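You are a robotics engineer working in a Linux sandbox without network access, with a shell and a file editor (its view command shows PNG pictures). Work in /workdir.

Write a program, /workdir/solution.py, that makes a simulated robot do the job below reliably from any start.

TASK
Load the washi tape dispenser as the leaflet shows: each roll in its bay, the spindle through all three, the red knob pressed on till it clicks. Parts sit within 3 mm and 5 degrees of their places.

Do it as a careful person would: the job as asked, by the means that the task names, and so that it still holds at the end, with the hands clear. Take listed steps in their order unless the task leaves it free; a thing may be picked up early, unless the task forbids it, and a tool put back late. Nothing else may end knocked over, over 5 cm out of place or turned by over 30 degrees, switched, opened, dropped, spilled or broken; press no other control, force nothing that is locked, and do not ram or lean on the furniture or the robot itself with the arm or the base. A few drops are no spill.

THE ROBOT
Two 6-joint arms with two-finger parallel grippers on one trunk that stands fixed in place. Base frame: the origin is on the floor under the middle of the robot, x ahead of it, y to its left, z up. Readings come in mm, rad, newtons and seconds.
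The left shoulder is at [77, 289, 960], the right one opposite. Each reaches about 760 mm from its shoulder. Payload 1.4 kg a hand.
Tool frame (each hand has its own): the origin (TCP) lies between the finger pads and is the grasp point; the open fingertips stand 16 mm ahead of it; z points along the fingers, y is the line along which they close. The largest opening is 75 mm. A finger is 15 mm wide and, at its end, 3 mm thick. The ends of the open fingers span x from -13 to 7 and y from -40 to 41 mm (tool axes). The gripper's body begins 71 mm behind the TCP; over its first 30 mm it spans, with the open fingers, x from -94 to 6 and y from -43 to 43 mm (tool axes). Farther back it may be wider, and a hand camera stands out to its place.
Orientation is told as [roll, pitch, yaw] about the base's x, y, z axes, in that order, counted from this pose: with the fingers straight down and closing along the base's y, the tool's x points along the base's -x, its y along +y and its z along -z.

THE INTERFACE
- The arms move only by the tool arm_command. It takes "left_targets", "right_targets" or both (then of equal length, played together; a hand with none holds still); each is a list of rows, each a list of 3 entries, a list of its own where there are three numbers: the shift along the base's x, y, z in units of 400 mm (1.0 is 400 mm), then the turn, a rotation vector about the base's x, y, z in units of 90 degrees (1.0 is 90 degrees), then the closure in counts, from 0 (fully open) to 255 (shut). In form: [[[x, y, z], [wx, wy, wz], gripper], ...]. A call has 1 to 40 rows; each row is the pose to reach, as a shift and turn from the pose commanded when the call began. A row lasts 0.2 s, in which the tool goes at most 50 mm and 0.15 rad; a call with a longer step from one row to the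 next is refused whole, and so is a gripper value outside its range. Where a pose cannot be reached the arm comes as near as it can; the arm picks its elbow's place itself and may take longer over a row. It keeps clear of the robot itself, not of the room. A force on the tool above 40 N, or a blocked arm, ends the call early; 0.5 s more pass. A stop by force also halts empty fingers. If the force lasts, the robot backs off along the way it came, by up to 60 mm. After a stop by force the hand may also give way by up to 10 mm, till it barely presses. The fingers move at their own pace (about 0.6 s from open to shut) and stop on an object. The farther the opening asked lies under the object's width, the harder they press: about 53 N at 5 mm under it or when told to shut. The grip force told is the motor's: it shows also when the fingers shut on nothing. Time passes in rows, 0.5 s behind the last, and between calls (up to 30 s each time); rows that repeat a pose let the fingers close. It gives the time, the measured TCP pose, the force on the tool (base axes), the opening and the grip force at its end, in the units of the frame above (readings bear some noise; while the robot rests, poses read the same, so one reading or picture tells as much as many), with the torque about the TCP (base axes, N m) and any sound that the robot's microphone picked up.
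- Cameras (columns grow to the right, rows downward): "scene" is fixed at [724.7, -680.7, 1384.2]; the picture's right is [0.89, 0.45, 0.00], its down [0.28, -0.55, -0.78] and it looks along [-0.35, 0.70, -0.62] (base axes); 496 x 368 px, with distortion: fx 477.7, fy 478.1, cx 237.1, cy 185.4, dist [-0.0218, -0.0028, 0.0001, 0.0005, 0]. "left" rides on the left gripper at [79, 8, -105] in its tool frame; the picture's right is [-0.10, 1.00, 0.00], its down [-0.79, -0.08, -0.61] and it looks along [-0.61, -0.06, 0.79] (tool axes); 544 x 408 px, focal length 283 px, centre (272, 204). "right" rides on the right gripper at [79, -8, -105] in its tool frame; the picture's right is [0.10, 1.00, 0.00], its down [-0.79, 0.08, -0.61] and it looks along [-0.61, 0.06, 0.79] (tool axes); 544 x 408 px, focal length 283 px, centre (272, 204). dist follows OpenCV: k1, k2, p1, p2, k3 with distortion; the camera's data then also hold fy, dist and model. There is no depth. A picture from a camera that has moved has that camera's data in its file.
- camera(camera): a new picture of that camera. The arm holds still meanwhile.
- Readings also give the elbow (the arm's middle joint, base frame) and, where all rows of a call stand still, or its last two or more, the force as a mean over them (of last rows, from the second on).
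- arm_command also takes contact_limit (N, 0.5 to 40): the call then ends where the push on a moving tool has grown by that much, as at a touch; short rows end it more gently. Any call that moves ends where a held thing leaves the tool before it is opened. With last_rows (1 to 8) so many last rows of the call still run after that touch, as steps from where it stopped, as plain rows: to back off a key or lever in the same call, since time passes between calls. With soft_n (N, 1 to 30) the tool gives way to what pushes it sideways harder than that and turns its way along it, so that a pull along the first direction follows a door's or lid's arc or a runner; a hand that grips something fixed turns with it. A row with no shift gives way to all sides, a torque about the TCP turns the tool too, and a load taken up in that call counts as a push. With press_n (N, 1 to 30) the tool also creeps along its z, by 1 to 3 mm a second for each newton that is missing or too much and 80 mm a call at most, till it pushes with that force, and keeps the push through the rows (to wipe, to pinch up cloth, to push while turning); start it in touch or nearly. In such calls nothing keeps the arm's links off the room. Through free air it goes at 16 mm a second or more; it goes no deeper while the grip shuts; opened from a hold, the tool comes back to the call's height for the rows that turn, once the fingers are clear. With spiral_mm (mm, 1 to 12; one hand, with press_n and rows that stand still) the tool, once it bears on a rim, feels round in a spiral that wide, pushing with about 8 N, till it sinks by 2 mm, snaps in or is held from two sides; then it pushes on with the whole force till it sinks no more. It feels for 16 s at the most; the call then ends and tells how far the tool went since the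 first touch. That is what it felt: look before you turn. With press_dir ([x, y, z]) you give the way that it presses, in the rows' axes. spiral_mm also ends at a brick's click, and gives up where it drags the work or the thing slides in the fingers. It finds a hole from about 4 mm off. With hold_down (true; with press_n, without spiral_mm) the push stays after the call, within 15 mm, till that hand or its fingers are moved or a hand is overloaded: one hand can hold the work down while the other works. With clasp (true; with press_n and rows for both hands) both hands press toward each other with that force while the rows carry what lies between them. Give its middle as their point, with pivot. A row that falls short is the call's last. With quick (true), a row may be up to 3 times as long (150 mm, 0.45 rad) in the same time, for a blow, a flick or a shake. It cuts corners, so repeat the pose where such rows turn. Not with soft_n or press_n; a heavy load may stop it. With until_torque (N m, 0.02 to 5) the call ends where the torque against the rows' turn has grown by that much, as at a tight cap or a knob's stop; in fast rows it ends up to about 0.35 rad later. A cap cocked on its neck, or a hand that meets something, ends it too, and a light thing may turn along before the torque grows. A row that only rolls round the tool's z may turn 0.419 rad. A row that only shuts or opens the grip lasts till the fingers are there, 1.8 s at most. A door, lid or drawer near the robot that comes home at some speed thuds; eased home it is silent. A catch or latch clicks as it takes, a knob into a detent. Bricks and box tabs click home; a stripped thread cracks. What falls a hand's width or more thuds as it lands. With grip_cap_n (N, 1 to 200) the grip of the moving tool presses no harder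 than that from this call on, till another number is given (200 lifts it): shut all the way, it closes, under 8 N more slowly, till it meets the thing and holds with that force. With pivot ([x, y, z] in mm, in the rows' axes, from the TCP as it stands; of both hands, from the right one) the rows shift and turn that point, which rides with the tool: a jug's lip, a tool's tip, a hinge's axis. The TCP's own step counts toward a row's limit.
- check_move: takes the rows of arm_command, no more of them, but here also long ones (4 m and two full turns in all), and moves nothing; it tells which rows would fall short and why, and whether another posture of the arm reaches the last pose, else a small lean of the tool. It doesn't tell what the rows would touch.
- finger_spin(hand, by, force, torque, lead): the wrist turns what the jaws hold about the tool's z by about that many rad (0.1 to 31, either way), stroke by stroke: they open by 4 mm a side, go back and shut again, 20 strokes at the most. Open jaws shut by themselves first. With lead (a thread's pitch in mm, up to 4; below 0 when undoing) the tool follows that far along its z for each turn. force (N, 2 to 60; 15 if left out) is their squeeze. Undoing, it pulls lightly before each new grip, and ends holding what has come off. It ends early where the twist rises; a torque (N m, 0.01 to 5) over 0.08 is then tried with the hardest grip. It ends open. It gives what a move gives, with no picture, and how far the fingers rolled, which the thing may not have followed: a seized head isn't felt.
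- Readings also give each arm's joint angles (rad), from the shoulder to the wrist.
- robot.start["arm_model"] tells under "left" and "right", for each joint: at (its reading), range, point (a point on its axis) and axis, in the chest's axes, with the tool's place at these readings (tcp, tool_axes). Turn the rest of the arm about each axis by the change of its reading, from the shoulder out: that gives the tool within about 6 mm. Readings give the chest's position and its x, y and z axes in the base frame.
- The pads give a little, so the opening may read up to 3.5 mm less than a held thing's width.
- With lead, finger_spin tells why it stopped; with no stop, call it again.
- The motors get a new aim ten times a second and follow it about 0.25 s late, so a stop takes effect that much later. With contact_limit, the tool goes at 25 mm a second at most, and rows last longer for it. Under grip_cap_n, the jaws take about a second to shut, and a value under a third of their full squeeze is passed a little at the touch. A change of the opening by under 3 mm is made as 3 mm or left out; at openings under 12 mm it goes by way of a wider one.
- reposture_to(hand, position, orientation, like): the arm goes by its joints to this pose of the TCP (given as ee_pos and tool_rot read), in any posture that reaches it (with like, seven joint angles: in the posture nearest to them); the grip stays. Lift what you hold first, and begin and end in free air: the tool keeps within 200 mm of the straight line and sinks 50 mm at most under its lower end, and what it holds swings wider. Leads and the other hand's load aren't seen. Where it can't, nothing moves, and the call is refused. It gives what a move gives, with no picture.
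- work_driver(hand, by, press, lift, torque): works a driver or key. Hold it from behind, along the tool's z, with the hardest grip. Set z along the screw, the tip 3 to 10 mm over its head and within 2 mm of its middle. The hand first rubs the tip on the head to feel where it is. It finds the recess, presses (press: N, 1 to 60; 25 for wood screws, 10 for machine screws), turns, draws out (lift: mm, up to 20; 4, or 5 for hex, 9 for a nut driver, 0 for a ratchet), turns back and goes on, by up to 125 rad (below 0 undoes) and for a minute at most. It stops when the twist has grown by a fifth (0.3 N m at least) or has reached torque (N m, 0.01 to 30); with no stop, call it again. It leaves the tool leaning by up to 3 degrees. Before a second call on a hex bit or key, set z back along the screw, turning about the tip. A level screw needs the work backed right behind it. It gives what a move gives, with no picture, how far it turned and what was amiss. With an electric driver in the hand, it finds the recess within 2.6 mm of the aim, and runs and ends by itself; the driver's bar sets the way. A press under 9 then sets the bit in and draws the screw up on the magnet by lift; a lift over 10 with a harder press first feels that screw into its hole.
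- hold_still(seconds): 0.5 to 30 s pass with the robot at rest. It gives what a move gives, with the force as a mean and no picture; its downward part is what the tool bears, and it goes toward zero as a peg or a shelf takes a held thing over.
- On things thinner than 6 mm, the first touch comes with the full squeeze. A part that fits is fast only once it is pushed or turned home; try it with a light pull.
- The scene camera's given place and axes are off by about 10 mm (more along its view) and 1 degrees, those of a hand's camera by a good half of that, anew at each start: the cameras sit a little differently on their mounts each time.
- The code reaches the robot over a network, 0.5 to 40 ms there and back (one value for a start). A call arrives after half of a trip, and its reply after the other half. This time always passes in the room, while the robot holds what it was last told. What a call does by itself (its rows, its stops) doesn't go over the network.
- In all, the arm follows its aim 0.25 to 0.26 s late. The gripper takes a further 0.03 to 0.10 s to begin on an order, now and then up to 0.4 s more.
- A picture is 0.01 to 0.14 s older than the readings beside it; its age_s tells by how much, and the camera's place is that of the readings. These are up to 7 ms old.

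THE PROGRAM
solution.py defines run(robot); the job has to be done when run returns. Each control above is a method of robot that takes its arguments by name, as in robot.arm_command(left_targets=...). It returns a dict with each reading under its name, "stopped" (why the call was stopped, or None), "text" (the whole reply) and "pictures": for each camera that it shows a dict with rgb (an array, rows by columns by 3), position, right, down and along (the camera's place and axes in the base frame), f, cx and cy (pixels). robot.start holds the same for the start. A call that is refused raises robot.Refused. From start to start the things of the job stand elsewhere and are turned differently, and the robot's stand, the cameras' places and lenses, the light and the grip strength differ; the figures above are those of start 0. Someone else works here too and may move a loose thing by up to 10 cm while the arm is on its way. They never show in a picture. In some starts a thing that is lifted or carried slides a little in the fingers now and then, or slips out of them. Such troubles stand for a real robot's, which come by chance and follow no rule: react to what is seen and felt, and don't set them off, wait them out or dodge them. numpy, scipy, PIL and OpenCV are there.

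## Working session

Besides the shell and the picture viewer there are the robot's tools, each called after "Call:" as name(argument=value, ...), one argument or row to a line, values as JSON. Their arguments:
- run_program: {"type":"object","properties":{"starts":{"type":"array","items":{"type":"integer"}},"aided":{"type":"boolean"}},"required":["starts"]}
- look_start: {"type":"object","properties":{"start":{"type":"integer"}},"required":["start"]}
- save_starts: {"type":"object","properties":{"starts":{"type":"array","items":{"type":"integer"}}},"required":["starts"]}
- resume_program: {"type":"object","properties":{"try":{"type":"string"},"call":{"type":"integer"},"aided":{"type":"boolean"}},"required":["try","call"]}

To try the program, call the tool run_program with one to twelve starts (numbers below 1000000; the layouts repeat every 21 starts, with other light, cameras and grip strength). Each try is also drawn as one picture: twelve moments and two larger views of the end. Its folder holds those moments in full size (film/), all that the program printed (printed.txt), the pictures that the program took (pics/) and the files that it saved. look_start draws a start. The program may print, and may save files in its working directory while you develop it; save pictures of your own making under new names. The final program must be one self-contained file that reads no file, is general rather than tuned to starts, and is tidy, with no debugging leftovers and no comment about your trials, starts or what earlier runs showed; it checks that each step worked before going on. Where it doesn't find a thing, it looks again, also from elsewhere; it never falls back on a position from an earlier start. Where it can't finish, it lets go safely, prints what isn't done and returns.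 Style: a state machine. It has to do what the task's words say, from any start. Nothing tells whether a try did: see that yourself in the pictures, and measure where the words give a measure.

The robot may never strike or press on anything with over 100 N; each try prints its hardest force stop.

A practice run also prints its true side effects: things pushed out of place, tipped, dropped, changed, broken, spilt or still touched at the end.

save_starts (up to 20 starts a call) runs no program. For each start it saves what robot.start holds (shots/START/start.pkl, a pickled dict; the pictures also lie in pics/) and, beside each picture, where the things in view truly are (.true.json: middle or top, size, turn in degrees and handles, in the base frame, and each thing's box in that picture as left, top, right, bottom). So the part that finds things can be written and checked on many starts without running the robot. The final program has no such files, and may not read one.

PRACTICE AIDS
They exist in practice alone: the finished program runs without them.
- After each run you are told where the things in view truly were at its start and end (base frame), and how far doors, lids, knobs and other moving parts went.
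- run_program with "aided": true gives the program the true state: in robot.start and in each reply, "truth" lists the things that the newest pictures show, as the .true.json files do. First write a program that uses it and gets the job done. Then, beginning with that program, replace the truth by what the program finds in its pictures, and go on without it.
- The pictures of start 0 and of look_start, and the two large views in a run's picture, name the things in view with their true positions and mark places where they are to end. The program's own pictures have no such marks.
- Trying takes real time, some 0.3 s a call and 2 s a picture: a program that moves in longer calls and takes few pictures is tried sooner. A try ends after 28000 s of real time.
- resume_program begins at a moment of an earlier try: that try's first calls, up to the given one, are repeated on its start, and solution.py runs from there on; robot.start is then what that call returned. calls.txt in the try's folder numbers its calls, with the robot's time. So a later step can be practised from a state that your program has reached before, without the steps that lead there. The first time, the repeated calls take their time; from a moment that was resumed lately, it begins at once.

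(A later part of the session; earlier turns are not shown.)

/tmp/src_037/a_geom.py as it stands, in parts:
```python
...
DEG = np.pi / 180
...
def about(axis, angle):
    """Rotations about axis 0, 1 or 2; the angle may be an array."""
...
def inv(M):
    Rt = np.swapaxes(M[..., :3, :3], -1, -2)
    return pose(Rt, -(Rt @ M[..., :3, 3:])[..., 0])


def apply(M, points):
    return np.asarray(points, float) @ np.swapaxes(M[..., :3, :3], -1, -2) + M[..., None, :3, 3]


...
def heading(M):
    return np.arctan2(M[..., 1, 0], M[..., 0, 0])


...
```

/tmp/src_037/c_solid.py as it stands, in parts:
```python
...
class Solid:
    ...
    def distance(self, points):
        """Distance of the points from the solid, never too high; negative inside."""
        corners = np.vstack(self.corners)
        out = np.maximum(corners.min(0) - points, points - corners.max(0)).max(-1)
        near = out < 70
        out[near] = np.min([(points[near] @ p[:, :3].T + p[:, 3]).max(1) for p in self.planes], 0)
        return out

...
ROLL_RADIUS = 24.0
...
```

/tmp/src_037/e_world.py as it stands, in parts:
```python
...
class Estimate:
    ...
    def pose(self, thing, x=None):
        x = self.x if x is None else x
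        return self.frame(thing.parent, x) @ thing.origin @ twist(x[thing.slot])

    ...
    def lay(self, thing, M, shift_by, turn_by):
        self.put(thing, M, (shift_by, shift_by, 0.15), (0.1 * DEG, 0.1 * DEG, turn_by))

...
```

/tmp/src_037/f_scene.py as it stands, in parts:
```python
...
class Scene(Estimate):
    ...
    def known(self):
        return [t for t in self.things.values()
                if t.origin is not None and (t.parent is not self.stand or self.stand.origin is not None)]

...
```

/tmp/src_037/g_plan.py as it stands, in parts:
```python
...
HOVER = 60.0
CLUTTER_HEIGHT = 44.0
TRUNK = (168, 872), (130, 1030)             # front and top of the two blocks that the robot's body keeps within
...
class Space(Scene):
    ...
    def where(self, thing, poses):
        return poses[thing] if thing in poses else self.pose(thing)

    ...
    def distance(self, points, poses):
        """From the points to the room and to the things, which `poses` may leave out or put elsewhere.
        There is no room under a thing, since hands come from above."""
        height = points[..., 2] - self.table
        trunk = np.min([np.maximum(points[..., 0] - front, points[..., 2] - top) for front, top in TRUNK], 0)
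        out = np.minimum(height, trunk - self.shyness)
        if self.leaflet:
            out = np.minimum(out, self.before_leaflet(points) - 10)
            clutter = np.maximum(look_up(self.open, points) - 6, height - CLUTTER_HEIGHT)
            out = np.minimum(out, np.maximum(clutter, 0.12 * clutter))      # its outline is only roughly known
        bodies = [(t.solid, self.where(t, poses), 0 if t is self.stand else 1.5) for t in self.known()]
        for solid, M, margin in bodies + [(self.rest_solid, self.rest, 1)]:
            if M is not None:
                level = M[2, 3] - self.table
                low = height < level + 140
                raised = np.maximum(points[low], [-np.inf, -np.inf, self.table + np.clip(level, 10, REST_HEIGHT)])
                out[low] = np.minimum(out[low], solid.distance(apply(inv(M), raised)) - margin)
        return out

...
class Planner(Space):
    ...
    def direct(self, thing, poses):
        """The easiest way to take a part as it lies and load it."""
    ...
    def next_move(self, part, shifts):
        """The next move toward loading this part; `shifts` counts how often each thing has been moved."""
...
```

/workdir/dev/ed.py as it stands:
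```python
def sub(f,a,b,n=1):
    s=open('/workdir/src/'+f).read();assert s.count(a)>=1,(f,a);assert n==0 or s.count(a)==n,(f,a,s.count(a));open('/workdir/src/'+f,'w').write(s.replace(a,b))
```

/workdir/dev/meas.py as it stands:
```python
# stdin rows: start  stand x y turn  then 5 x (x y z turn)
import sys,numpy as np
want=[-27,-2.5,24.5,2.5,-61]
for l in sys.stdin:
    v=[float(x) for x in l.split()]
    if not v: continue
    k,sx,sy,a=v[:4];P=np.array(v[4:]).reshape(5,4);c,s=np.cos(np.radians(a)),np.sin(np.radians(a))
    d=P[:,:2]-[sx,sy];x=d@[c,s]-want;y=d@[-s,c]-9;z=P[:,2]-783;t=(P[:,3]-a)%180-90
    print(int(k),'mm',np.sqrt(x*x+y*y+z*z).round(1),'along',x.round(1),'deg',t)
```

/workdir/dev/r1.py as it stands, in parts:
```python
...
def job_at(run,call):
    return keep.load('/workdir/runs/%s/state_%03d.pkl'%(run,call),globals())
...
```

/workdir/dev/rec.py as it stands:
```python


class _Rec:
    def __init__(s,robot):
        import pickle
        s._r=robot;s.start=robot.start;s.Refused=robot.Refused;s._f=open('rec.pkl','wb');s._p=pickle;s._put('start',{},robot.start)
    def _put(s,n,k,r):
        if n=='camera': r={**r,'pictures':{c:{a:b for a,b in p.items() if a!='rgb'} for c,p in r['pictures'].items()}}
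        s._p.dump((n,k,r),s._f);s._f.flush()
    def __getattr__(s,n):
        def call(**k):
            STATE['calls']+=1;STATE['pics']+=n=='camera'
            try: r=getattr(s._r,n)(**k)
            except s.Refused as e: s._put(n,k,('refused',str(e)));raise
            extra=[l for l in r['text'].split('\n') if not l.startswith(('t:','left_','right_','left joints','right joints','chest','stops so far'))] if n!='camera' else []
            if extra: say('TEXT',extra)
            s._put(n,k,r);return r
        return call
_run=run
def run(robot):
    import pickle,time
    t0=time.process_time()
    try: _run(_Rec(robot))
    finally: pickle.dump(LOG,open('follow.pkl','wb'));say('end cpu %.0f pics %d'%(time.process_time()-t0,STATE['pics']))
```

View /workdir/v/a.png

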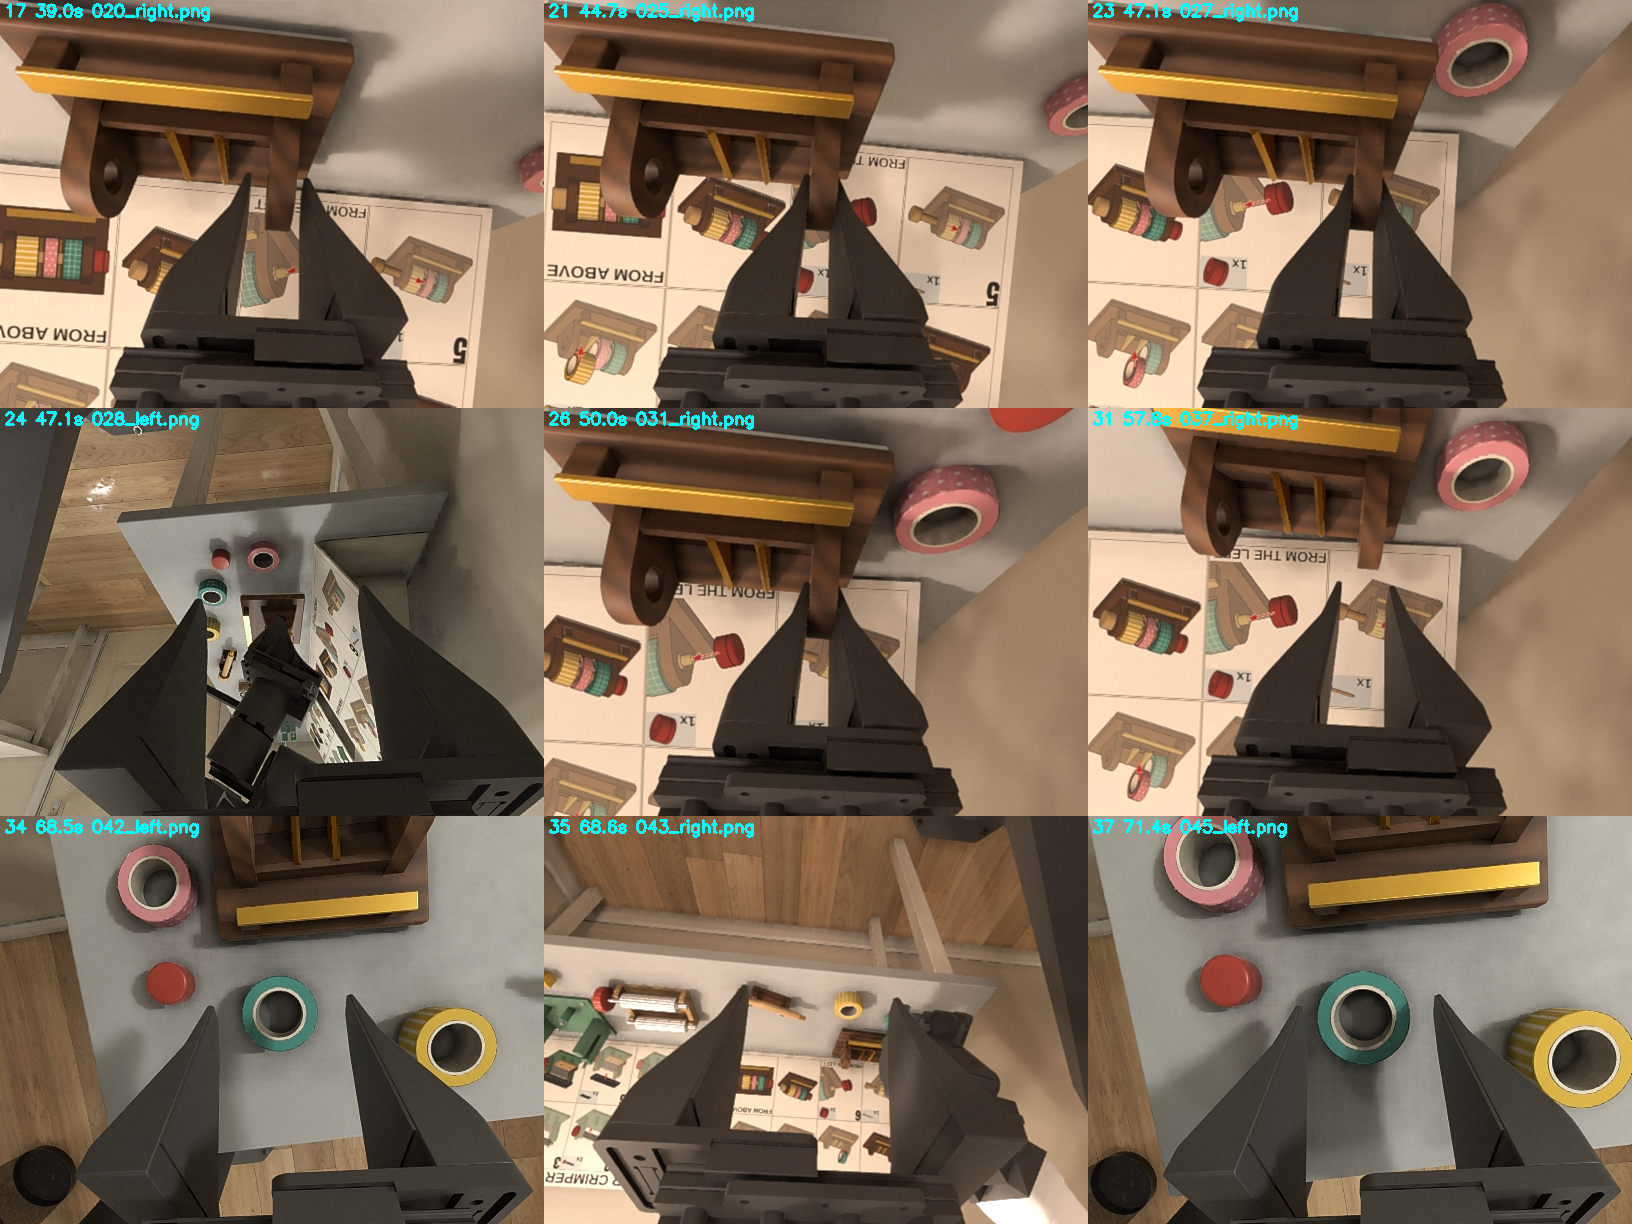

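```bash
cd /workdir/dev; export OMP_NUM_THREADS=1 OPENBLAS_NUM_THREADS=1; sed -n 1,130p ../src/e_world.py | grep -n "def \|slots" | head -30; cat > t4.py <<'E'
from r1 import *
def f(M): return '(%d,%d,%d)'%(M[0,3],M[1,3],heading(M)/DEG)
for x,y,a in ((480,80,-40),(478,82,-41),(476,84,-41),(474,86,-42),(473,88,-42),(472,90,-43)):
    job=job_at('039_start144',66);w=job.world;T=w.things
    w.lay(w.stand,pose(about(2,a*DEG),[x,y,w.table]),1,.01)
    P=w.pose(T['pink']);g=w.stand.solid.distance(apply(inv(w.pose(w.stand)),P[:3,3][None]))[0]-ROLL_RADIUS
    m=w.direct(T['pink'],{});Tl=P@m.spin@m.grip
    print(f(w.pose(w.stand)),'gap %.1f'%g,'direct',m.arm.hand,'%.2f'%m.ease,'closing in stand',(inv(w.pose(w.stand))@Tl)[:3,1])
    m=w.next_move(T['pink'],Counter());Tl=P@m.spin@m.grip;print('   next',m.thing.name,m.loads,'%.2f'%m.ease,f(m.end),'closing in stand',(inv(w.pose(w.stand))@Tl)[:3,1:3].T.ravel())
E
python t4.py
```

```text
10:    def __init__(self, name, solid, slot):
26:    def __init__(self, arms):
35:        self.slots = {arm: np.arange(18) + 18 * i for i, arm in enumerate(self.arms)}
37:        for arm, k in self.slots.items():
43:    def table(self):
46:    def save(self):
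49:    def restore(self, state):
54:            arm.error = self.x[self.slots[arm]]
56:    def frame(self, parent, x):
59:        return parent.tool(error=x[self.slots[parent]]) if isinstance(parent, Arm) else self.pose(parent, x)
61:    def pose(self, thing, x=None):
65:    def put(self, thing, M, shifts, turns, parent=None):
71:    def lay(self, thing, M, shift_by, turn_by):
74:    def doubt(self, thing, shifts, turns):
78:    def loosen(self, thing, shifts, turns):
81:    def loosen_arm(self, arm):
82:        k = self.slots[arm]
85:    def age(self, arm, q):
88:        k = self.slots[arm][12:]
93:        self.last_q[arm], arm.error = q, self.x[self.slots[arm]]
95:    def expect(self, view, thing):
97:        def relative(x):
98:            return inv(view.camera(x[self.slots[view.arm]])) @ self.pose(thing, x)
99:        used, link = [self.TABLE, *self.slots[view.arm]], thing
103:        for i in {*used, *self.slots.get(link, [])}:
108:    def innovation(self, thing, expected, J, fit):
119:    def update(self, thing, expected, J, fit):
130:            arm.error = self.x[self.slots[arm]]
(480,80,-40) gap 14.9 direct left 1.31 closing in stand [ 1.  -0.2 -0. ]
   next pink True 1.31 (-2,9,0) closing in stand [ 1.  -0.2 -0.   0.1  0.5 -0.8]
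(478,82,-41) gap 12.1 direct left 0.77 closing in stand [ 0.9 -0.4 -0. ]
   next pink True 0.77 (-2,9,0) closing in stand [ 0.9 -0.4 -0.   0.2  0.5 -0.8]
(476,84,-41) gap 9.3 direct left -0.64 closing in stand [ 0.9 -0.4 -0. ]
   next pink False 1.70 (400,160,0) closing in stand [-0.1  1.  -0.  -0.  -0.  -1. ]
(474,86,-42) gap 6.5 direct left -0.65 closing in stand [-0.7  0.7  0. ]
   next pink False 1.70 (380,60,0) closing in stand [-0.1  1.  -0.  -0.  -0.  -1. ]
(473,88,-42) gap 4.4 direct left -0.65 closing in stand [-0.7  0.7  0. ]
   next pink False 1.70 (380,60,0) closing in stand [-0.1  1.  -0.  -0.  -0.  -1. ]
(472,90,-43) gap 2.3 direct left -0.65 closing in stand [-0.8  0.7  0. ]
   next pink False 1.70 (380,60,0) closing in stand [-0.2  1.  -0.  -0.  -0.  -1. ]
```

```bash
cd /workdir; ls -d /tmp/src_*; for d in /tmp/src_*; do echo $d; grep -h "bodies = " $d/g_plan.py; done; cat dev/inj.py | head -60; cat dev/sum.sh; cat build.sh
```

```text
/tmp/src_027
/tmp/src_028
/tmp/src_032
/tmp/src_036
/tmp/src_037
/tmp/src_old
/tmp/src_027
        bodies = [(t.solid, poses[t] if t in poses else self.pose(t), 0 if t is self.stand else 1.5) for t in self.known()]
/tmp/src_028
        bodies = [(t.solid, poses[t] if t in poses else self.pose(t), 0 if t is self.stand else 1.5) for t in self.known()]
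/tmp/src_032
        bodies = [(t.solid, poses[t] if t in poses else self.pose(t), 0 if t is self.stand else 1.5) for t in self.known()]
/tmp/src_036
        bodies = [(t.solid, poses[t] if t in poses else self.pose(t), 0 if t is self.stand else 1.5) for t in self.known()]
/tmp/src_037
        bodies = [(t.solid, self.where(t, poses), 0 if t is self.stand else 1.5) for t in self.known()]
/tmp/src_old
        bodies = [(t.solid, poses[t] if t in poses else self.pose(t), 0 if t is self.stand else 1.5) for t in self.known()]


# practice only: open the fingers at chosen moments, so that the recovery can be rehearsed
import os,glob
def _take():
    for f in sorted(glob.glob('/workdir/dev/queue/*.todo')):
        try: os.rename(f,f[:-4]+'done')
        except OSError: continue
        return eval(open(f[:-4]+'done').read())
    return []
INJ={'plan':None,'state':None,'n':0}
_ns=note_state
def note_state(job,state):
    INJ['state'],INJ['n']=state.__name__,0;_ns(job,state)
def _drop(job,arm,cut=None):
    say('INJECT',INJ['state'],job.world.held(arm).name,job.world.in_stand(job.world.held(arm))[:3,3])
    for c,n in ((closure_for(arm.width+8),4),(255,5)):
        r=job.take_in(job.robot.arm_command(**{arm.hand+'_targets':[[[0,0,0],[0,0,0],c]]*n}))
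        if r['stopped']:
            job.take_in(job.robot.hold_still(seconds=1))
            for a in job.arms: a.aim,a.push,a.moves_since_stop=a.q,np.zeros(3),0
    raise Stopped('injected drop')
_send=Body.send
def send(self,aims):
    if INJ['plan'] is None: INJ['plan']=_take();say('PLAN',INJ['plan'])
    t=self.move.thing if self.move else None
    if t is not None and t.parent in aims:
        INJ['n']+=1
        for p in INJ['plan']:
            st,name,when=p
            if st==INJ['state'] and name==t.name:
                if isinstance(when,float):
                    INJ['plan'].remove(p);_send(self,{a:q[:max(2,int(len(q)*when))] for a,q in aims.items()});_drop(self,t.parent)
                elif (INJ['n']>when if isinstance(when,int) else eval(when,{'p':self.world.in_stand(t)[:3,3]})):
                    INJ['plan'].remove(p);_drop(self,t.parent)
    _send(self,aims)
Body.send=send
#!/bin/bash
# sum.sh NNN
for d in /workdir/runs/$1*; do echo "--- $(basename $d)"; python - $d <<'E'
import sys,re
out='';low={}
for l in open(sys.argv[1]+'/log.txt'):
    c,_,t=l.strip().partition(' ');t=re.sub(r'\s+',' ',t.strip()).replace('[ ','[').replace(' ]',']')
    if t.startswith('== STATE fetch'): out+=f'\n{c} '+t[15:]
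    elif t.startswith('TROUBLE'): out+=f' !!{c} '+t[8:60]+'!!'
    elif t.startswith('before release'): out+=' rel'+t[15:]
    elif t.startswith('insert'): p=t.split('[');out+=' i%s:%s'%('/'.join(p[0].split()[1:]),p[1].split()[0])
    elif t.startswith('engage'): out+=' eng%s:%s'%(t.split()[1],t.split()[5])
    elif t.startswith('press'): out+=' p'+t.split()[1]
    elif t.startswith('TEXT'): out+=f' <{c} '+t[6:50]+'>'
    elif t.startswith('loosen') and int(c)>9: out+='~'
    elif t.startswith('bring'): out+='.'
    elif t.startswith('INJECT'): out+=' '+t
    elif t.startswith('find ') and int(c)>9: out+=' {%s}'%t[5:]
    elif t.startswith('== STATE give') or t.startswith('== STATE rel'): out+=' '+t
    elif t.startswith('go ') and float(t.split()[3])<0.8: out+=f' go{c}:{t.split()[3]}'
    elif t.startswith('== STATE inspect'): out+='\n'
    elif t.startswith('final'): out+=' '+t[6:9]+t[t.index('['):]
    elif t.startswith('end'): out+=' | '+t
    elif t.startswith('pic') and float(t.split()[4])<.35: out+=f' ({c}{t.split()[2]} {t.split()[3][:3]}{t.split()[4]})'
print(out.strip())
E
done
#!/bin/bash
# build.sh [final | extra files]
cd /workdir
if [ "$1" = final ]; then cat src/*.py | grep -v '^ *#D ' > solution.py
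else (cat src/*.py | sed 's/#D //'; cat dev/dbg.py "$@" dev/rec.py) > solution.py; fi
python -m py_compile solution.py && wc -l solution.py
```

```bash
cd /workdir/dev; export OMP_NUM_THREADS=1 OPENBLAS_NUM_THREADS=1; cat > e1.py <<'E'
from ed import sub
sub('g_plan.py','CLUTTER_HEIGHT = 44.0','CLUTTER_HEIGHT = 52.0                       # taken for the things on the table that aren\'t the job\'s\nMARGIN = 1.5                                # round the job\'s things, for the doubt in their places')
sub('g_plan.py','''        bodies = [(t.solid, self.where(t, poses), 0 if t is self.stand else 1.5) for t in self.known()]
        for solid, M, margin in bodies + [(self.rest_solid, self.rest, 1)]:
''','''        for solid, M in [(t.solid, self.where(t, poses)) for t in self.known()] + [(self.rest_solid, self.rest)]:
''')
sub('g_plan.py','apply(inv(M), raised)) - margin)','apply(inv(M), raised)) - MARGIN)')
E
PYTHONPATH=. python e1.py; (python p4.py 'range(0,11)' > /tmp/pa.txt 2>&1 &); python p4.py 'range(11,21)' > /tmp/pb.txt 2>&1; sleep 20; cat /tmp/pa.txt /tmp/pb.txt > /tmp/pn.txt;  paste -d'\n' /tmp/p52.txt /tmp/pn.txt | sed -e 's/ room [-0-9.]*//g' -e 's/ [0-9]*s$//' | uniq -c | grep -v "^ *2"; python t4.py
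```

```text
      1 4: (558,-26,-58) [stand r1.7 (520,0,-40)] tea:l2.2 pin:l1.5 yel:l1.5 spi:r1.6 kno:l2.1 back 1.8
      1 4: (558,-26,-58) [stand r1.7 (520,0,-40)] tea:l2.2 pin:l1.5 yel:l1.3 spi:r1.6 kno:l2.1 back 1.8
      1 5: (562,-11,139) [stand r1.7 (520,-20,-149)] [stand l1.7 (520,-20,-59)] tea:l1.0 pin:l1.5 yel:l1.5 spi:r2.0 kno:l2.1 back 2.0
      1 5: (562,-11,139) [stand r1.7 (520,-20,-149)] [stand l1.7 (520,-20,-50)] tea:l1.0 pin:l1.5 yel:l1.5 spi:r1.7 kno:l2.1 back 1.9
      1 7: (596,91,145) [teal l1.7 (400,200,0)] [stand r1.7 (560,120,165)] [stand l1.7 (520,160,-59)] tea:l1.6 [pink l1.7 (420,260,0)] pin:l1.5 yel:l1.5 spi:r1.8 kno:l2.1 back 1.8
      1 7: (596,91,145) [teal l1.7 (400,200,0)] [pink l1.7 (380,260,0)] [stand r1.7 (560,120,165)] [stand l1.7 (540,140,-59)] tea:l1.5 pin:l1.5 yel:l1.5 spi:r1.8 kno:l2.1 back 1.8
      1 8: (508,47,-55) [stand l1.7 (460,60,-59)] tea:r0.9 pin:r1.1 yel:l1.5 spi:r2.1 kno:l2.2 back 2.1
      1 8: (508,47,-55) [stand l1.7 (460,60,-59)] tea:r0.9 pin:r0.9 yel:l1.5 spi:r2.1 kno:l2.2 back 2.1
      1 10: (579,-94,-2) [yellow l1.7 (620,180,0)] [stand r1.3 (580,-20,-59)] [stand l1.7 (580,0,-80)] tea:l2.2 pin:l1.5 yel:l1.4 spi:r1.8 kno:l2.2 back 2.0
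      1 11: (580,-43,-33) [yellow l1.7 (380,-40,0)] [stand r1.7 (520,0,-40)] tea:l2.2 pin:l1.5 yel:l1.5 spi:r1.6 kno:l2.2 back 1.8
      1 11: (580,-43,-33) [yellow l1.7 (400,0,0)] [stand r1.7 (520,0,-40)] tea:l2.2 pin:l1.1 yel:l1.5 spi:r1.6 kno:l2.2 back 1.8
      1 14: (540,64,-170) [yellow r1.7 (460,-100,0)] [stand l1.7 (540,60,-70)] tea:l1.3 pin:l1.5 yel:l1.4 spi:r0.8 kno:l2.1 back 2.0
      1 14: (540,64,-170) [yellow r1.7 (460,140,0)] [stand l1.7 (540,60,-70)] tea:l1.3 pin:l1.5 yel:l1.5 spi:r0.8 kno:l2.1 back 2.0
      1 
(480,80,-40) gap 14.9 direct left 1.20 closing in stand [ 1.  -0.2 -0. ]
   next pink True 1.20 (-2,9,0) closing in stand [ 1.  -0.2 -0.   0.1  0.5 -0.8]
(478,82,-41) gap 12.1 direct left 0.02 closing in stand [ 0.9 -0.4 -0. ]
   next pink False 1.70 (400,160,0) closing in stand [-0.1  1.  -0.  -0.  -0.  -1. ]
(476,84,-41) gap 9.3 direct left -0.65 closing in stand [-0.7  0.7  0. ]
   next pink False 1.70 (340,60,0) closing in stand [-0.1  1.  -0.  -0.  -0.  -1. ]
(474,86,-42) gap 6.5 direct left -0.65 closing in stand [-0.7  0.7  0. ]
   next pink False 1.70 (340,60,0) closing in stand [-0.1  1.  -0.  -0.  -0.  -1. ]
(473,88,-42) gap 4.4 direct left -0.65 closing in stand [-0.7  0.7  0. ]
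   next pink False 1.70 (340,60,0) closing in stand [-0.1  1.  -0.  -0.  -0.  -1. ]
(472,90,-43) gap 2.3 direct left -0.65 closing in stand [-0.8  0.7  0. ]
   next pink False 1.70 (380,60,0) closing in stand [-0.2  1.  -0.   0.3  0.  -1. ]
```

```bash
cd /workdir; cat /tmp/pa.txt | tail -2 | cut -c1-200; cat dev/k.py; ./build.sh
```

```text
9: (544,-22,-91) [stand l1.7 (540,-20,-80)] tea:r2.1 pin:l1.5 yel:l1.5 spi:r0.7 kno:l2.2 back 2.0 room 0.20 room 0.40 13s
10: (579,-94,-2) [yellow l1.7 (620,180,0)] [stand r1.3 (580,-20,-59)] [stand l1.7 (580,0,-80)] tea:l2.2 pin:l1.5 yel:l1.4 spi:r1.8 kno:l2.2 back 2.0 room 0.17 room 0.34 21s
STATE['keep']=1
2415 solution.py
```

Call:
run_program(
  starts=[136,144,133,135,140,115],
  aided=true,
)

```text
start 136: the program ran to its end; ended at 520 s after 316 calls; force stops 0; side effects: none; picture: runs/040_start136/film.png
truly, at the start (base frame, mm): dispenser stand middle [580.0, -94.0, 772.0], turned -3.0 degrees; teal washi roll middle [541.0, 181.0, 750.0], turned 115.0 degrees; pink washi roll middle [450.0, 139.0, 748.0], turned 71.0 degrees; yellow washi roll middle [602.0, 85.0, 753.0], turned 165.0 degrees; spindle middle [459.0, 24.0, 764.0], turned -110.0 degrees; red end knob middle [534.0, 248.0, 749.0], turned 24.0 degrees; spindle rest middle [457.0, 18.0, 752.0], turned -110.0 degrees; red-wheeled roller middle [490.0, -301.0, 767.0], turned 60.0 degrees; roller rest middle [522.0, -290.0, 754.0], turned -90.0 degrees; plain fluted roller middle [554.0, -290.0, 767.0], turned 42.0 degrees
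truly, at the end (base frame, mm): dispenser stand middle [577.0, 44.0, 772.0], turned -80.0 degrees; teal washi roll middle [581.0, 73.0, 783.0], turned 10.0 degrees; pink washi roll middle [586.0, 48.0, 783.0], turned -170.0 degrees; yellow washi roll middle [590.0, 22.0, 783.0], turned 10.0 degrees; spindle middle [587.0, 43.0, 783.0], turned -170.0 degrees; red end knob middle [576.0, 105.0, 783.0], turned 10.0 degrees; red-wheeled roller middle [490.0, -301.0, 767.0], turned 60.0 degrees; bearing block middle [467.0, -460.0, 752.0], turned -90.0 degrees; roller rest middle [522.0, -290.0, 754.0], turned -90.0 degrees; plain fluted roller middle [554.0, -290.0, 767.0], turned 42.0 degrees; spindle rest middle [457.0, 18.0, 752.0], turned -109.0 degrees

start 144: the program ran to its end; ended at 448 s after 280 calls; force stops 0; side effects: none; picture: runs/040_start144/film.png
truly, at the start (base frame, mm): dispenser stand middle [554.0, -10.0, 772.0], turned -44.0 degrees; teal washi roll middle [384.0, 41.0, 750.0], turned -157.0 degrees; pink washi roll middle [403.0, 155.0, 748.0], turned -46.0 degrees; yellow washi roll middle [431.0, -56.0, 753.0], turned 168.0 degrees; spindle middle [535.0, -142.0, 764.0], turned -66.0 degrees; red end knob middle [356.0, 112.0, 749.0], turned -22.0 degrees; spindle rest middle [538.0, -148.0, 752.0], turned -66.0 degrees; dispenser leaflet middle [652.0, 129.0, 880.0], turned -45.0 degrees
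truly, at the end (base frame, mm): dispenser stand middle [482.0, 85.0, 772.0], turned -49.0 degrees; teal washi roll middle [471.0, 112.0, 783.0], turned -139.0 degrees; pink washi roll middle [488.0, 93.0, 783.0], turned 41.0 degrees; yellow washi roll middle [504.0, 73.0, 783.0], turned -139.0 degrees; spindle middle [491.0, 89.0, 783.0], turned -139.0 degrees; red end knob middle [450.0, 137.0, 783.0], turned 41.0 degrees; spindle rest middle [537.0, -148.0, 752.0], turned -66.0 degrees; dispenser leaflet middle [652.0, 129.0, 880.0], turned -45.0 degrees

start 133: the program ran to its end; ended at 644 s after 383 calls; force stops 0; side effects: none; picture: runs/040_start133/film.png
truly, at the start (base frame, mm): dispenser stand middle [589.0, 91.0, 772.0], turned 146.0 degrees; teal washi roll middle [513.0, 188.0, 750.0], turned 46.0 degrees; pink washi roll middle [457.0, 263.0, 748.0], turned -12.0 degrees; yellow washi roll middle [388.0, 139.0, 753.0], turned -23.0 degrees; spindle middle [494.0, 43.0, 764.0], turned -40.0 degrees; red end knob middle [475.0, -19.0, 749.0], turned 15.0 degrees; spindle rest middle [499.0, 39.0, 752.0], turned -40.0 degrees; dispenser leaflet middle [667.0, 262.0, 880.0], turned -45.0 degrees
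truly, at the end (base frame, mm): dispenser stand middle [531.0, 162.0, 772.0], turned -60.0 degrees; teal washi roll middle [526.0, 190.0, 783.0], turned 30.0 degrees; pink washi roll middle [538.0, 169.0, 783.0], turned 30.0 degrees; yellow washi roll middle [551.0, 146.0, 783.0], turned 30.0 degrees; spindle middle [541.0, 164.0, 783.0], turned -150.0 degrees; red end knob middle [509.0, 219.0, 783.0], turned 30.0 degrees; dispenser leaflet middle [667.0, 262.0, 880.0], turned -45.0 degrees; spindle rest middle [498.0, 39.0, 752.0], turned -40.0 degrees
fetch: stopped in row 6 (right hand): the held thing left the tool; the commanded pose is now the measured one
fetch: stopped in row 7 (left hand): the held thing left the tool; the commanded pose is now the measured one
fetch: the yellow isn't where it was

start 135: the program ran to its end; ended at 501 s after 292 calls; force stops 0; side effects: none; picture: runs/040_start135/film.png
truly, at the start (base frame, mm): dispenser stand middle [547.0, -28.0, 772.0], turned -91.0 degrees; teal washi roll middle [436.0, -11.0, 750.0], turned 14.0 degrees; pink washi roll middle [503.0, 162.0, 748.0], turned -18.0 degrees; yellow washi roll middle [416.0, 134.0, 753.0], turned 61.0 degrees; spindle middle [487.0, -186.0, 764.0], turned -103.0 degrees; red end knob middle [504.0, 241.0, 749.0], turned -169.0 degrees; spindle rest middle [486.0, -192.0, 752.0], turned -103.0 degrees; red-wheeled roller middle [440.0, -351.0, 767.0], turned 60.0 degrees; roller rest middle [472.0, -340.0, 754.0], turned -90.0 degrees; plain fluted roller middle [504.0, -340.0, 767.0], turned 42.0 degrees; dispenser leaflet middle [708.0, -37.0, 880.0], turned -90.0 degrees; bearing block middle [417.0, -510.0, 752.0], turned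 -90.0 degrees
truly, at the end (base frame, mm): dispenser stand middle [543.0, -21.0, 772.0], turned -80.0 degrees; teal washi roll middle [547.0, 6.0, 783.0], turned 10.0 degrees; pink washi roll middle [552.0, -18.0, 783.0], turned -170.0 degrees; yellow washi roll middle [556.0, -45.0, 783.0], turned 10.0 degrees; spindle middle [552.0, -22.0, 783.0], turned -170.0 degrees; red end knob middle [541.0, 40.0, 783.0], turned -170.0 degrees; red-wheeled roller middle [440.0, -351.0, 767.0], turned 60.0 degrees; roller rest middle [472.0, -340.0, 754.0], turned -90.0 degrees; plain fluted roller middle [504.0, -340.0, 767.0], turned 42.0 degrees; spindle rest middle [486.0, -192.0, 752.0], turned -102.0 degrees; bearing block middle [417.0, -510.0, 752.0], turned -90.0 degrees
seat_roll: stopped in row 7 (left hand): the held thing left the tool; the commanded pose is now the measured one

start 140: the program ran to its end; ended at 508 s after 306 calls; force stops 0; side effects: none; picture: runs/040_start140/film.png
truly, at the start (base frame, mm): dispenser stand middle [539.0, 63.0, 772.0], turned -171.0 degrees; teal washi roll middle [542.0, 164.0, 750.0], turned 1.0 degrees; pink washi roll middle [560.0, 234.0, 748.0], turned 108.0 degrees; yellow washi roll middle [596.0, -43.0, 753.0], turned 19.0 degrees; spindle middle [533.0, -133.0, 764.0], turned -87.0 degrees; red end knob middle [475.0, -46.0, 749.0], turned 129.0 degrees; bearing block middle [467.0, -460.0, 752.0], turned -90.0 degrees; bearing block middle [467.0, -520.0, 752.0], turned -90.0 degrees; red-wheeled roller middle [490.0, -301.0, 767.0], turned 60.0 degrees; roller rest middle [522.0, -290.0, 754.0], turned -90.0 degrees; feed plate middle [497.0, -650.0, 750.0], turned -90.0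 degrees; plain fluted roller middle [554.0, -290.0, 767.0], turned 42.0 degrees; top bar middle [592.0, -660.0, 746.0], turned -90.0 degrees
truly, at the end (base frame, mm): dispenser stand middle [538.0, 58.0, 772.0], turned -70.0 degrees; teal washi roll middle [537.0, 86.0, 783.0], turned -160.0 degrees; pink washi roll middle [546.0, 62.0, 783.0], turned 20.0 degrees; yellow washi roll middle [554.0, 38.0, 783.0], turned -160.0 degrees; spindle middle [547.0, 58.0, 783.0], turned -160.0 degrees; red end knob middle [526.0, 118.0, 783.0], turned -160.0 degrees; red-wheeled roller middle [490.0, -301.0, 767.0], turned 60.0 degrees; bearing block middle [467.0, -460.0, 752.0], turned -90.0 degrees; roller rest middle [522.0, -290.0, 754.0], turned -90.0 degrees; plain fluted roller middle [554.0, -290.0, 767.0], turned 42.0 degrees; spindle rest middle [532.0, -139.0, 752.0], turned -88.0 degrees

start 115: the program ran to its end; ended at 545 s after 329 calls; force stops 0; side effects: none; picture: runs/040_start115/film.png
truly, at the start (base frame, mm): dispenser stand middle [580.0, -94.0, 772.0], turned -3.0 degrees; teal washi roll middle [541.0, 181.0, 750.0], turned 115.0 degrees; pink washi roll middle [450.0, 139.0, 748.0], turned 71.0 degrees; yellow washi roll middle [602.0, 85.0, 753.0], turned 165.0 degrees; spindle middle [459.0, 24.0, 764.0], turned -110.0 degrees; red end knob middle [534.0, 248.0, 749.0], turned 24.0 degrees; spindle rest middle [457.0, 18.0, 752.0], turned -110.0 degrees; red-wheeled roller middle [490.0, -301.0, 767.0], turned 60.0 degrees; roller rest middle [522.0, -290.0, 754.0], turned -90.0 degrees; plain fluted roller middle [554.0, -290.0, 767.0], turned 42.0 degrees; bearing block middle [467.0, -460.0,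 752.0], turned -90.0 degrees
truly, at the end (base frame, mm): dispenser stand middle [598.0, 60.0, 772.0], turned -80.0 degrees; teal washi roll middle [602.0, 88.0, 783.0], turned 10.0 degrees; pink washi roll middle [607.0, 64.0, 783.0], turned -170.0 degrees; yellow washi roll middle [611.0, 38.0, 783.0], turned -170.0 degrees; spindle middle [607.0, 59.0, 783.0], turned -170.0 degrees; red end knob middle [597.0, 121.0, 783.0], turned -170.0 degrees; red-wheeled roller middle [490.0, -301.0, 767.0], turned 60.0 degrees; bearing block middle [467.0, -460.0, 752.0], turned -90.0 degrees; roller rest middle [522.0, -290.0, 754.0], turned -90.0 degrees; plain fluted roller middle [554.0, -290.0, 767.0], turned 42.0 degrees; spindle rest middle [458.0, 18.0, 752.0], turned -108.0 degrees
fetch: the yellow isn't where it was expected
```

```bash
cd /workdir; python dev/meas.py <<'E'
136 577 44 -80 581 73 783 10 586 48 783 -170 590 22 783 10 587 43 783 -170 576 105 783 10
144 482 85 -49 471 112 783 -139 488 93 783 41 504 73 783 -139 491 89 783 -139 450 137 783 41
133 531 162 -60 526 190 783 30 538 169 783 30 551 146 783 30 541 164 783 -150 509 219 783 30
135 543 -21 -80 547 6 783 10 552 -18 783 -170 556 -45 783 10 552 -22 783 -170 541 40 783 -170
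140 538 58 -70 537 86 783 -160 546 62 783 20 554 38 783 -160 547 58 783 -160 526 118 783 -160
115 598 60 -80 602 88 783 10 607 64 783 -170 611 38 783 -170 607 59 783 -170 597 121 783 -170
E
dev/sum.sh 040 | grep "^---\|!!\|go[0-9]" | cut -c1-220; ./build.sh final; cp solution.py /tmp/final_041.py; rm -rf /tmp/src_041; cp -r src /tmp/src_041; diff /tmp/final_037.py solution.py; awk 'length>120' solution.py | wc -l; grep -n "open(\|pickle\|truth\|#D\|say(" solution.py | head
```

```text
136 mm [0.9 0.6 0.6 0.7 1. ] along [-0.9  0.1 -0.6  0.2  0.8] deg [0. 0. 0. 0. 0.]
144 mm [0.7 0.9 1.  0.6 1.2] along [-0.6  0.4 -1.   0.4  0.8] deg [0. 0. 0. 0. 0.]
133 mm [0.7 0.6 0.7 1.  0.8] along [ 0.3 -0.1 -0.6  0.8  0.6] deg [0. 0. 0. 0. 0.]
135 mm [1.2 1.2 1.4 0.3 0.7] along [1.1 1.1 1.4 0.  0.6] deg [0. 0. 0. 0. 0.]
140 mm [0.5 1.5 0.8 0.8 0.6] along [ 0.3  1.5 -0.2  0.6  0.5] deg [0. 0. 0. 0. 0.]
115 mm [0.2 0.6 0.6 0.3 1. ] along [ 0.1  0.1 -0.6  0.   0.8] deg [0. 0. 0. 0. 0.]
--- 040_start115
9 yellow left 1.7 [480. -80.] (13l yel-0.14) (13r yel-0.18) !!13 the yellow isn't where it was expected!! {yellow 0.64}
--- 040_start133
33 stand right 1.5 [540. 140.] <49 'stopped in row 6 (right hand): the held thi> !!50 stopped in row 6 (right hand): the held thing left t!! {stand 0.67}
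83 stand left 1.7 [540. 160.] <99 'stopped in row 7 (left hand): the held thin> !!100 stopped in row 7 (left hand): the held thing left th!! {stand 0.65}
135 teal left 1.3 load go135:0.4 (138l yel-0.26) {yellow 0.62} !!138 the yellow isn't where it was!!
--- 040_start135
119 yellow left 1.6 load <132 'stopped in row 7 (left hand): the held thin> !!133 stopped in row 7 (left hand): the held thing left th!! {yellow 0.56}
--- 040_start136
--- 040_start140
--- 040_start144
2336 solution.py
1226c1226,1227
< CLUTTER_HEIGHT = 44.0
---
> CLUTTER_HEIGHT = 52.0                       # taken for the things on the table that aren't the job's
> MARGIN = 1.5                                # round the job's things, for the doubt in their places
1376,1377c1377
<         bodies = [(t.solid, self.where(t, poses), 0 if t is self.stand else 1.5) for t in self.known()]
<         for solid, M, margin in bodies + [(self.rest_solid, self.rest, 1)]:
---
>         for solid, M in [(t.solid, self.where(t, poses)) for t in self.known()] + [(self.rest_solid, self.rest)]:
1382c1382
<                 out[low] = np.minimum(out[low], solid.distance(apply(inv(M), raised)) - margin)
---
>                 out[low] = np.minimum(out[low], solid.distance(apply(inv(M), raised)) - MARGIN)
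0
```

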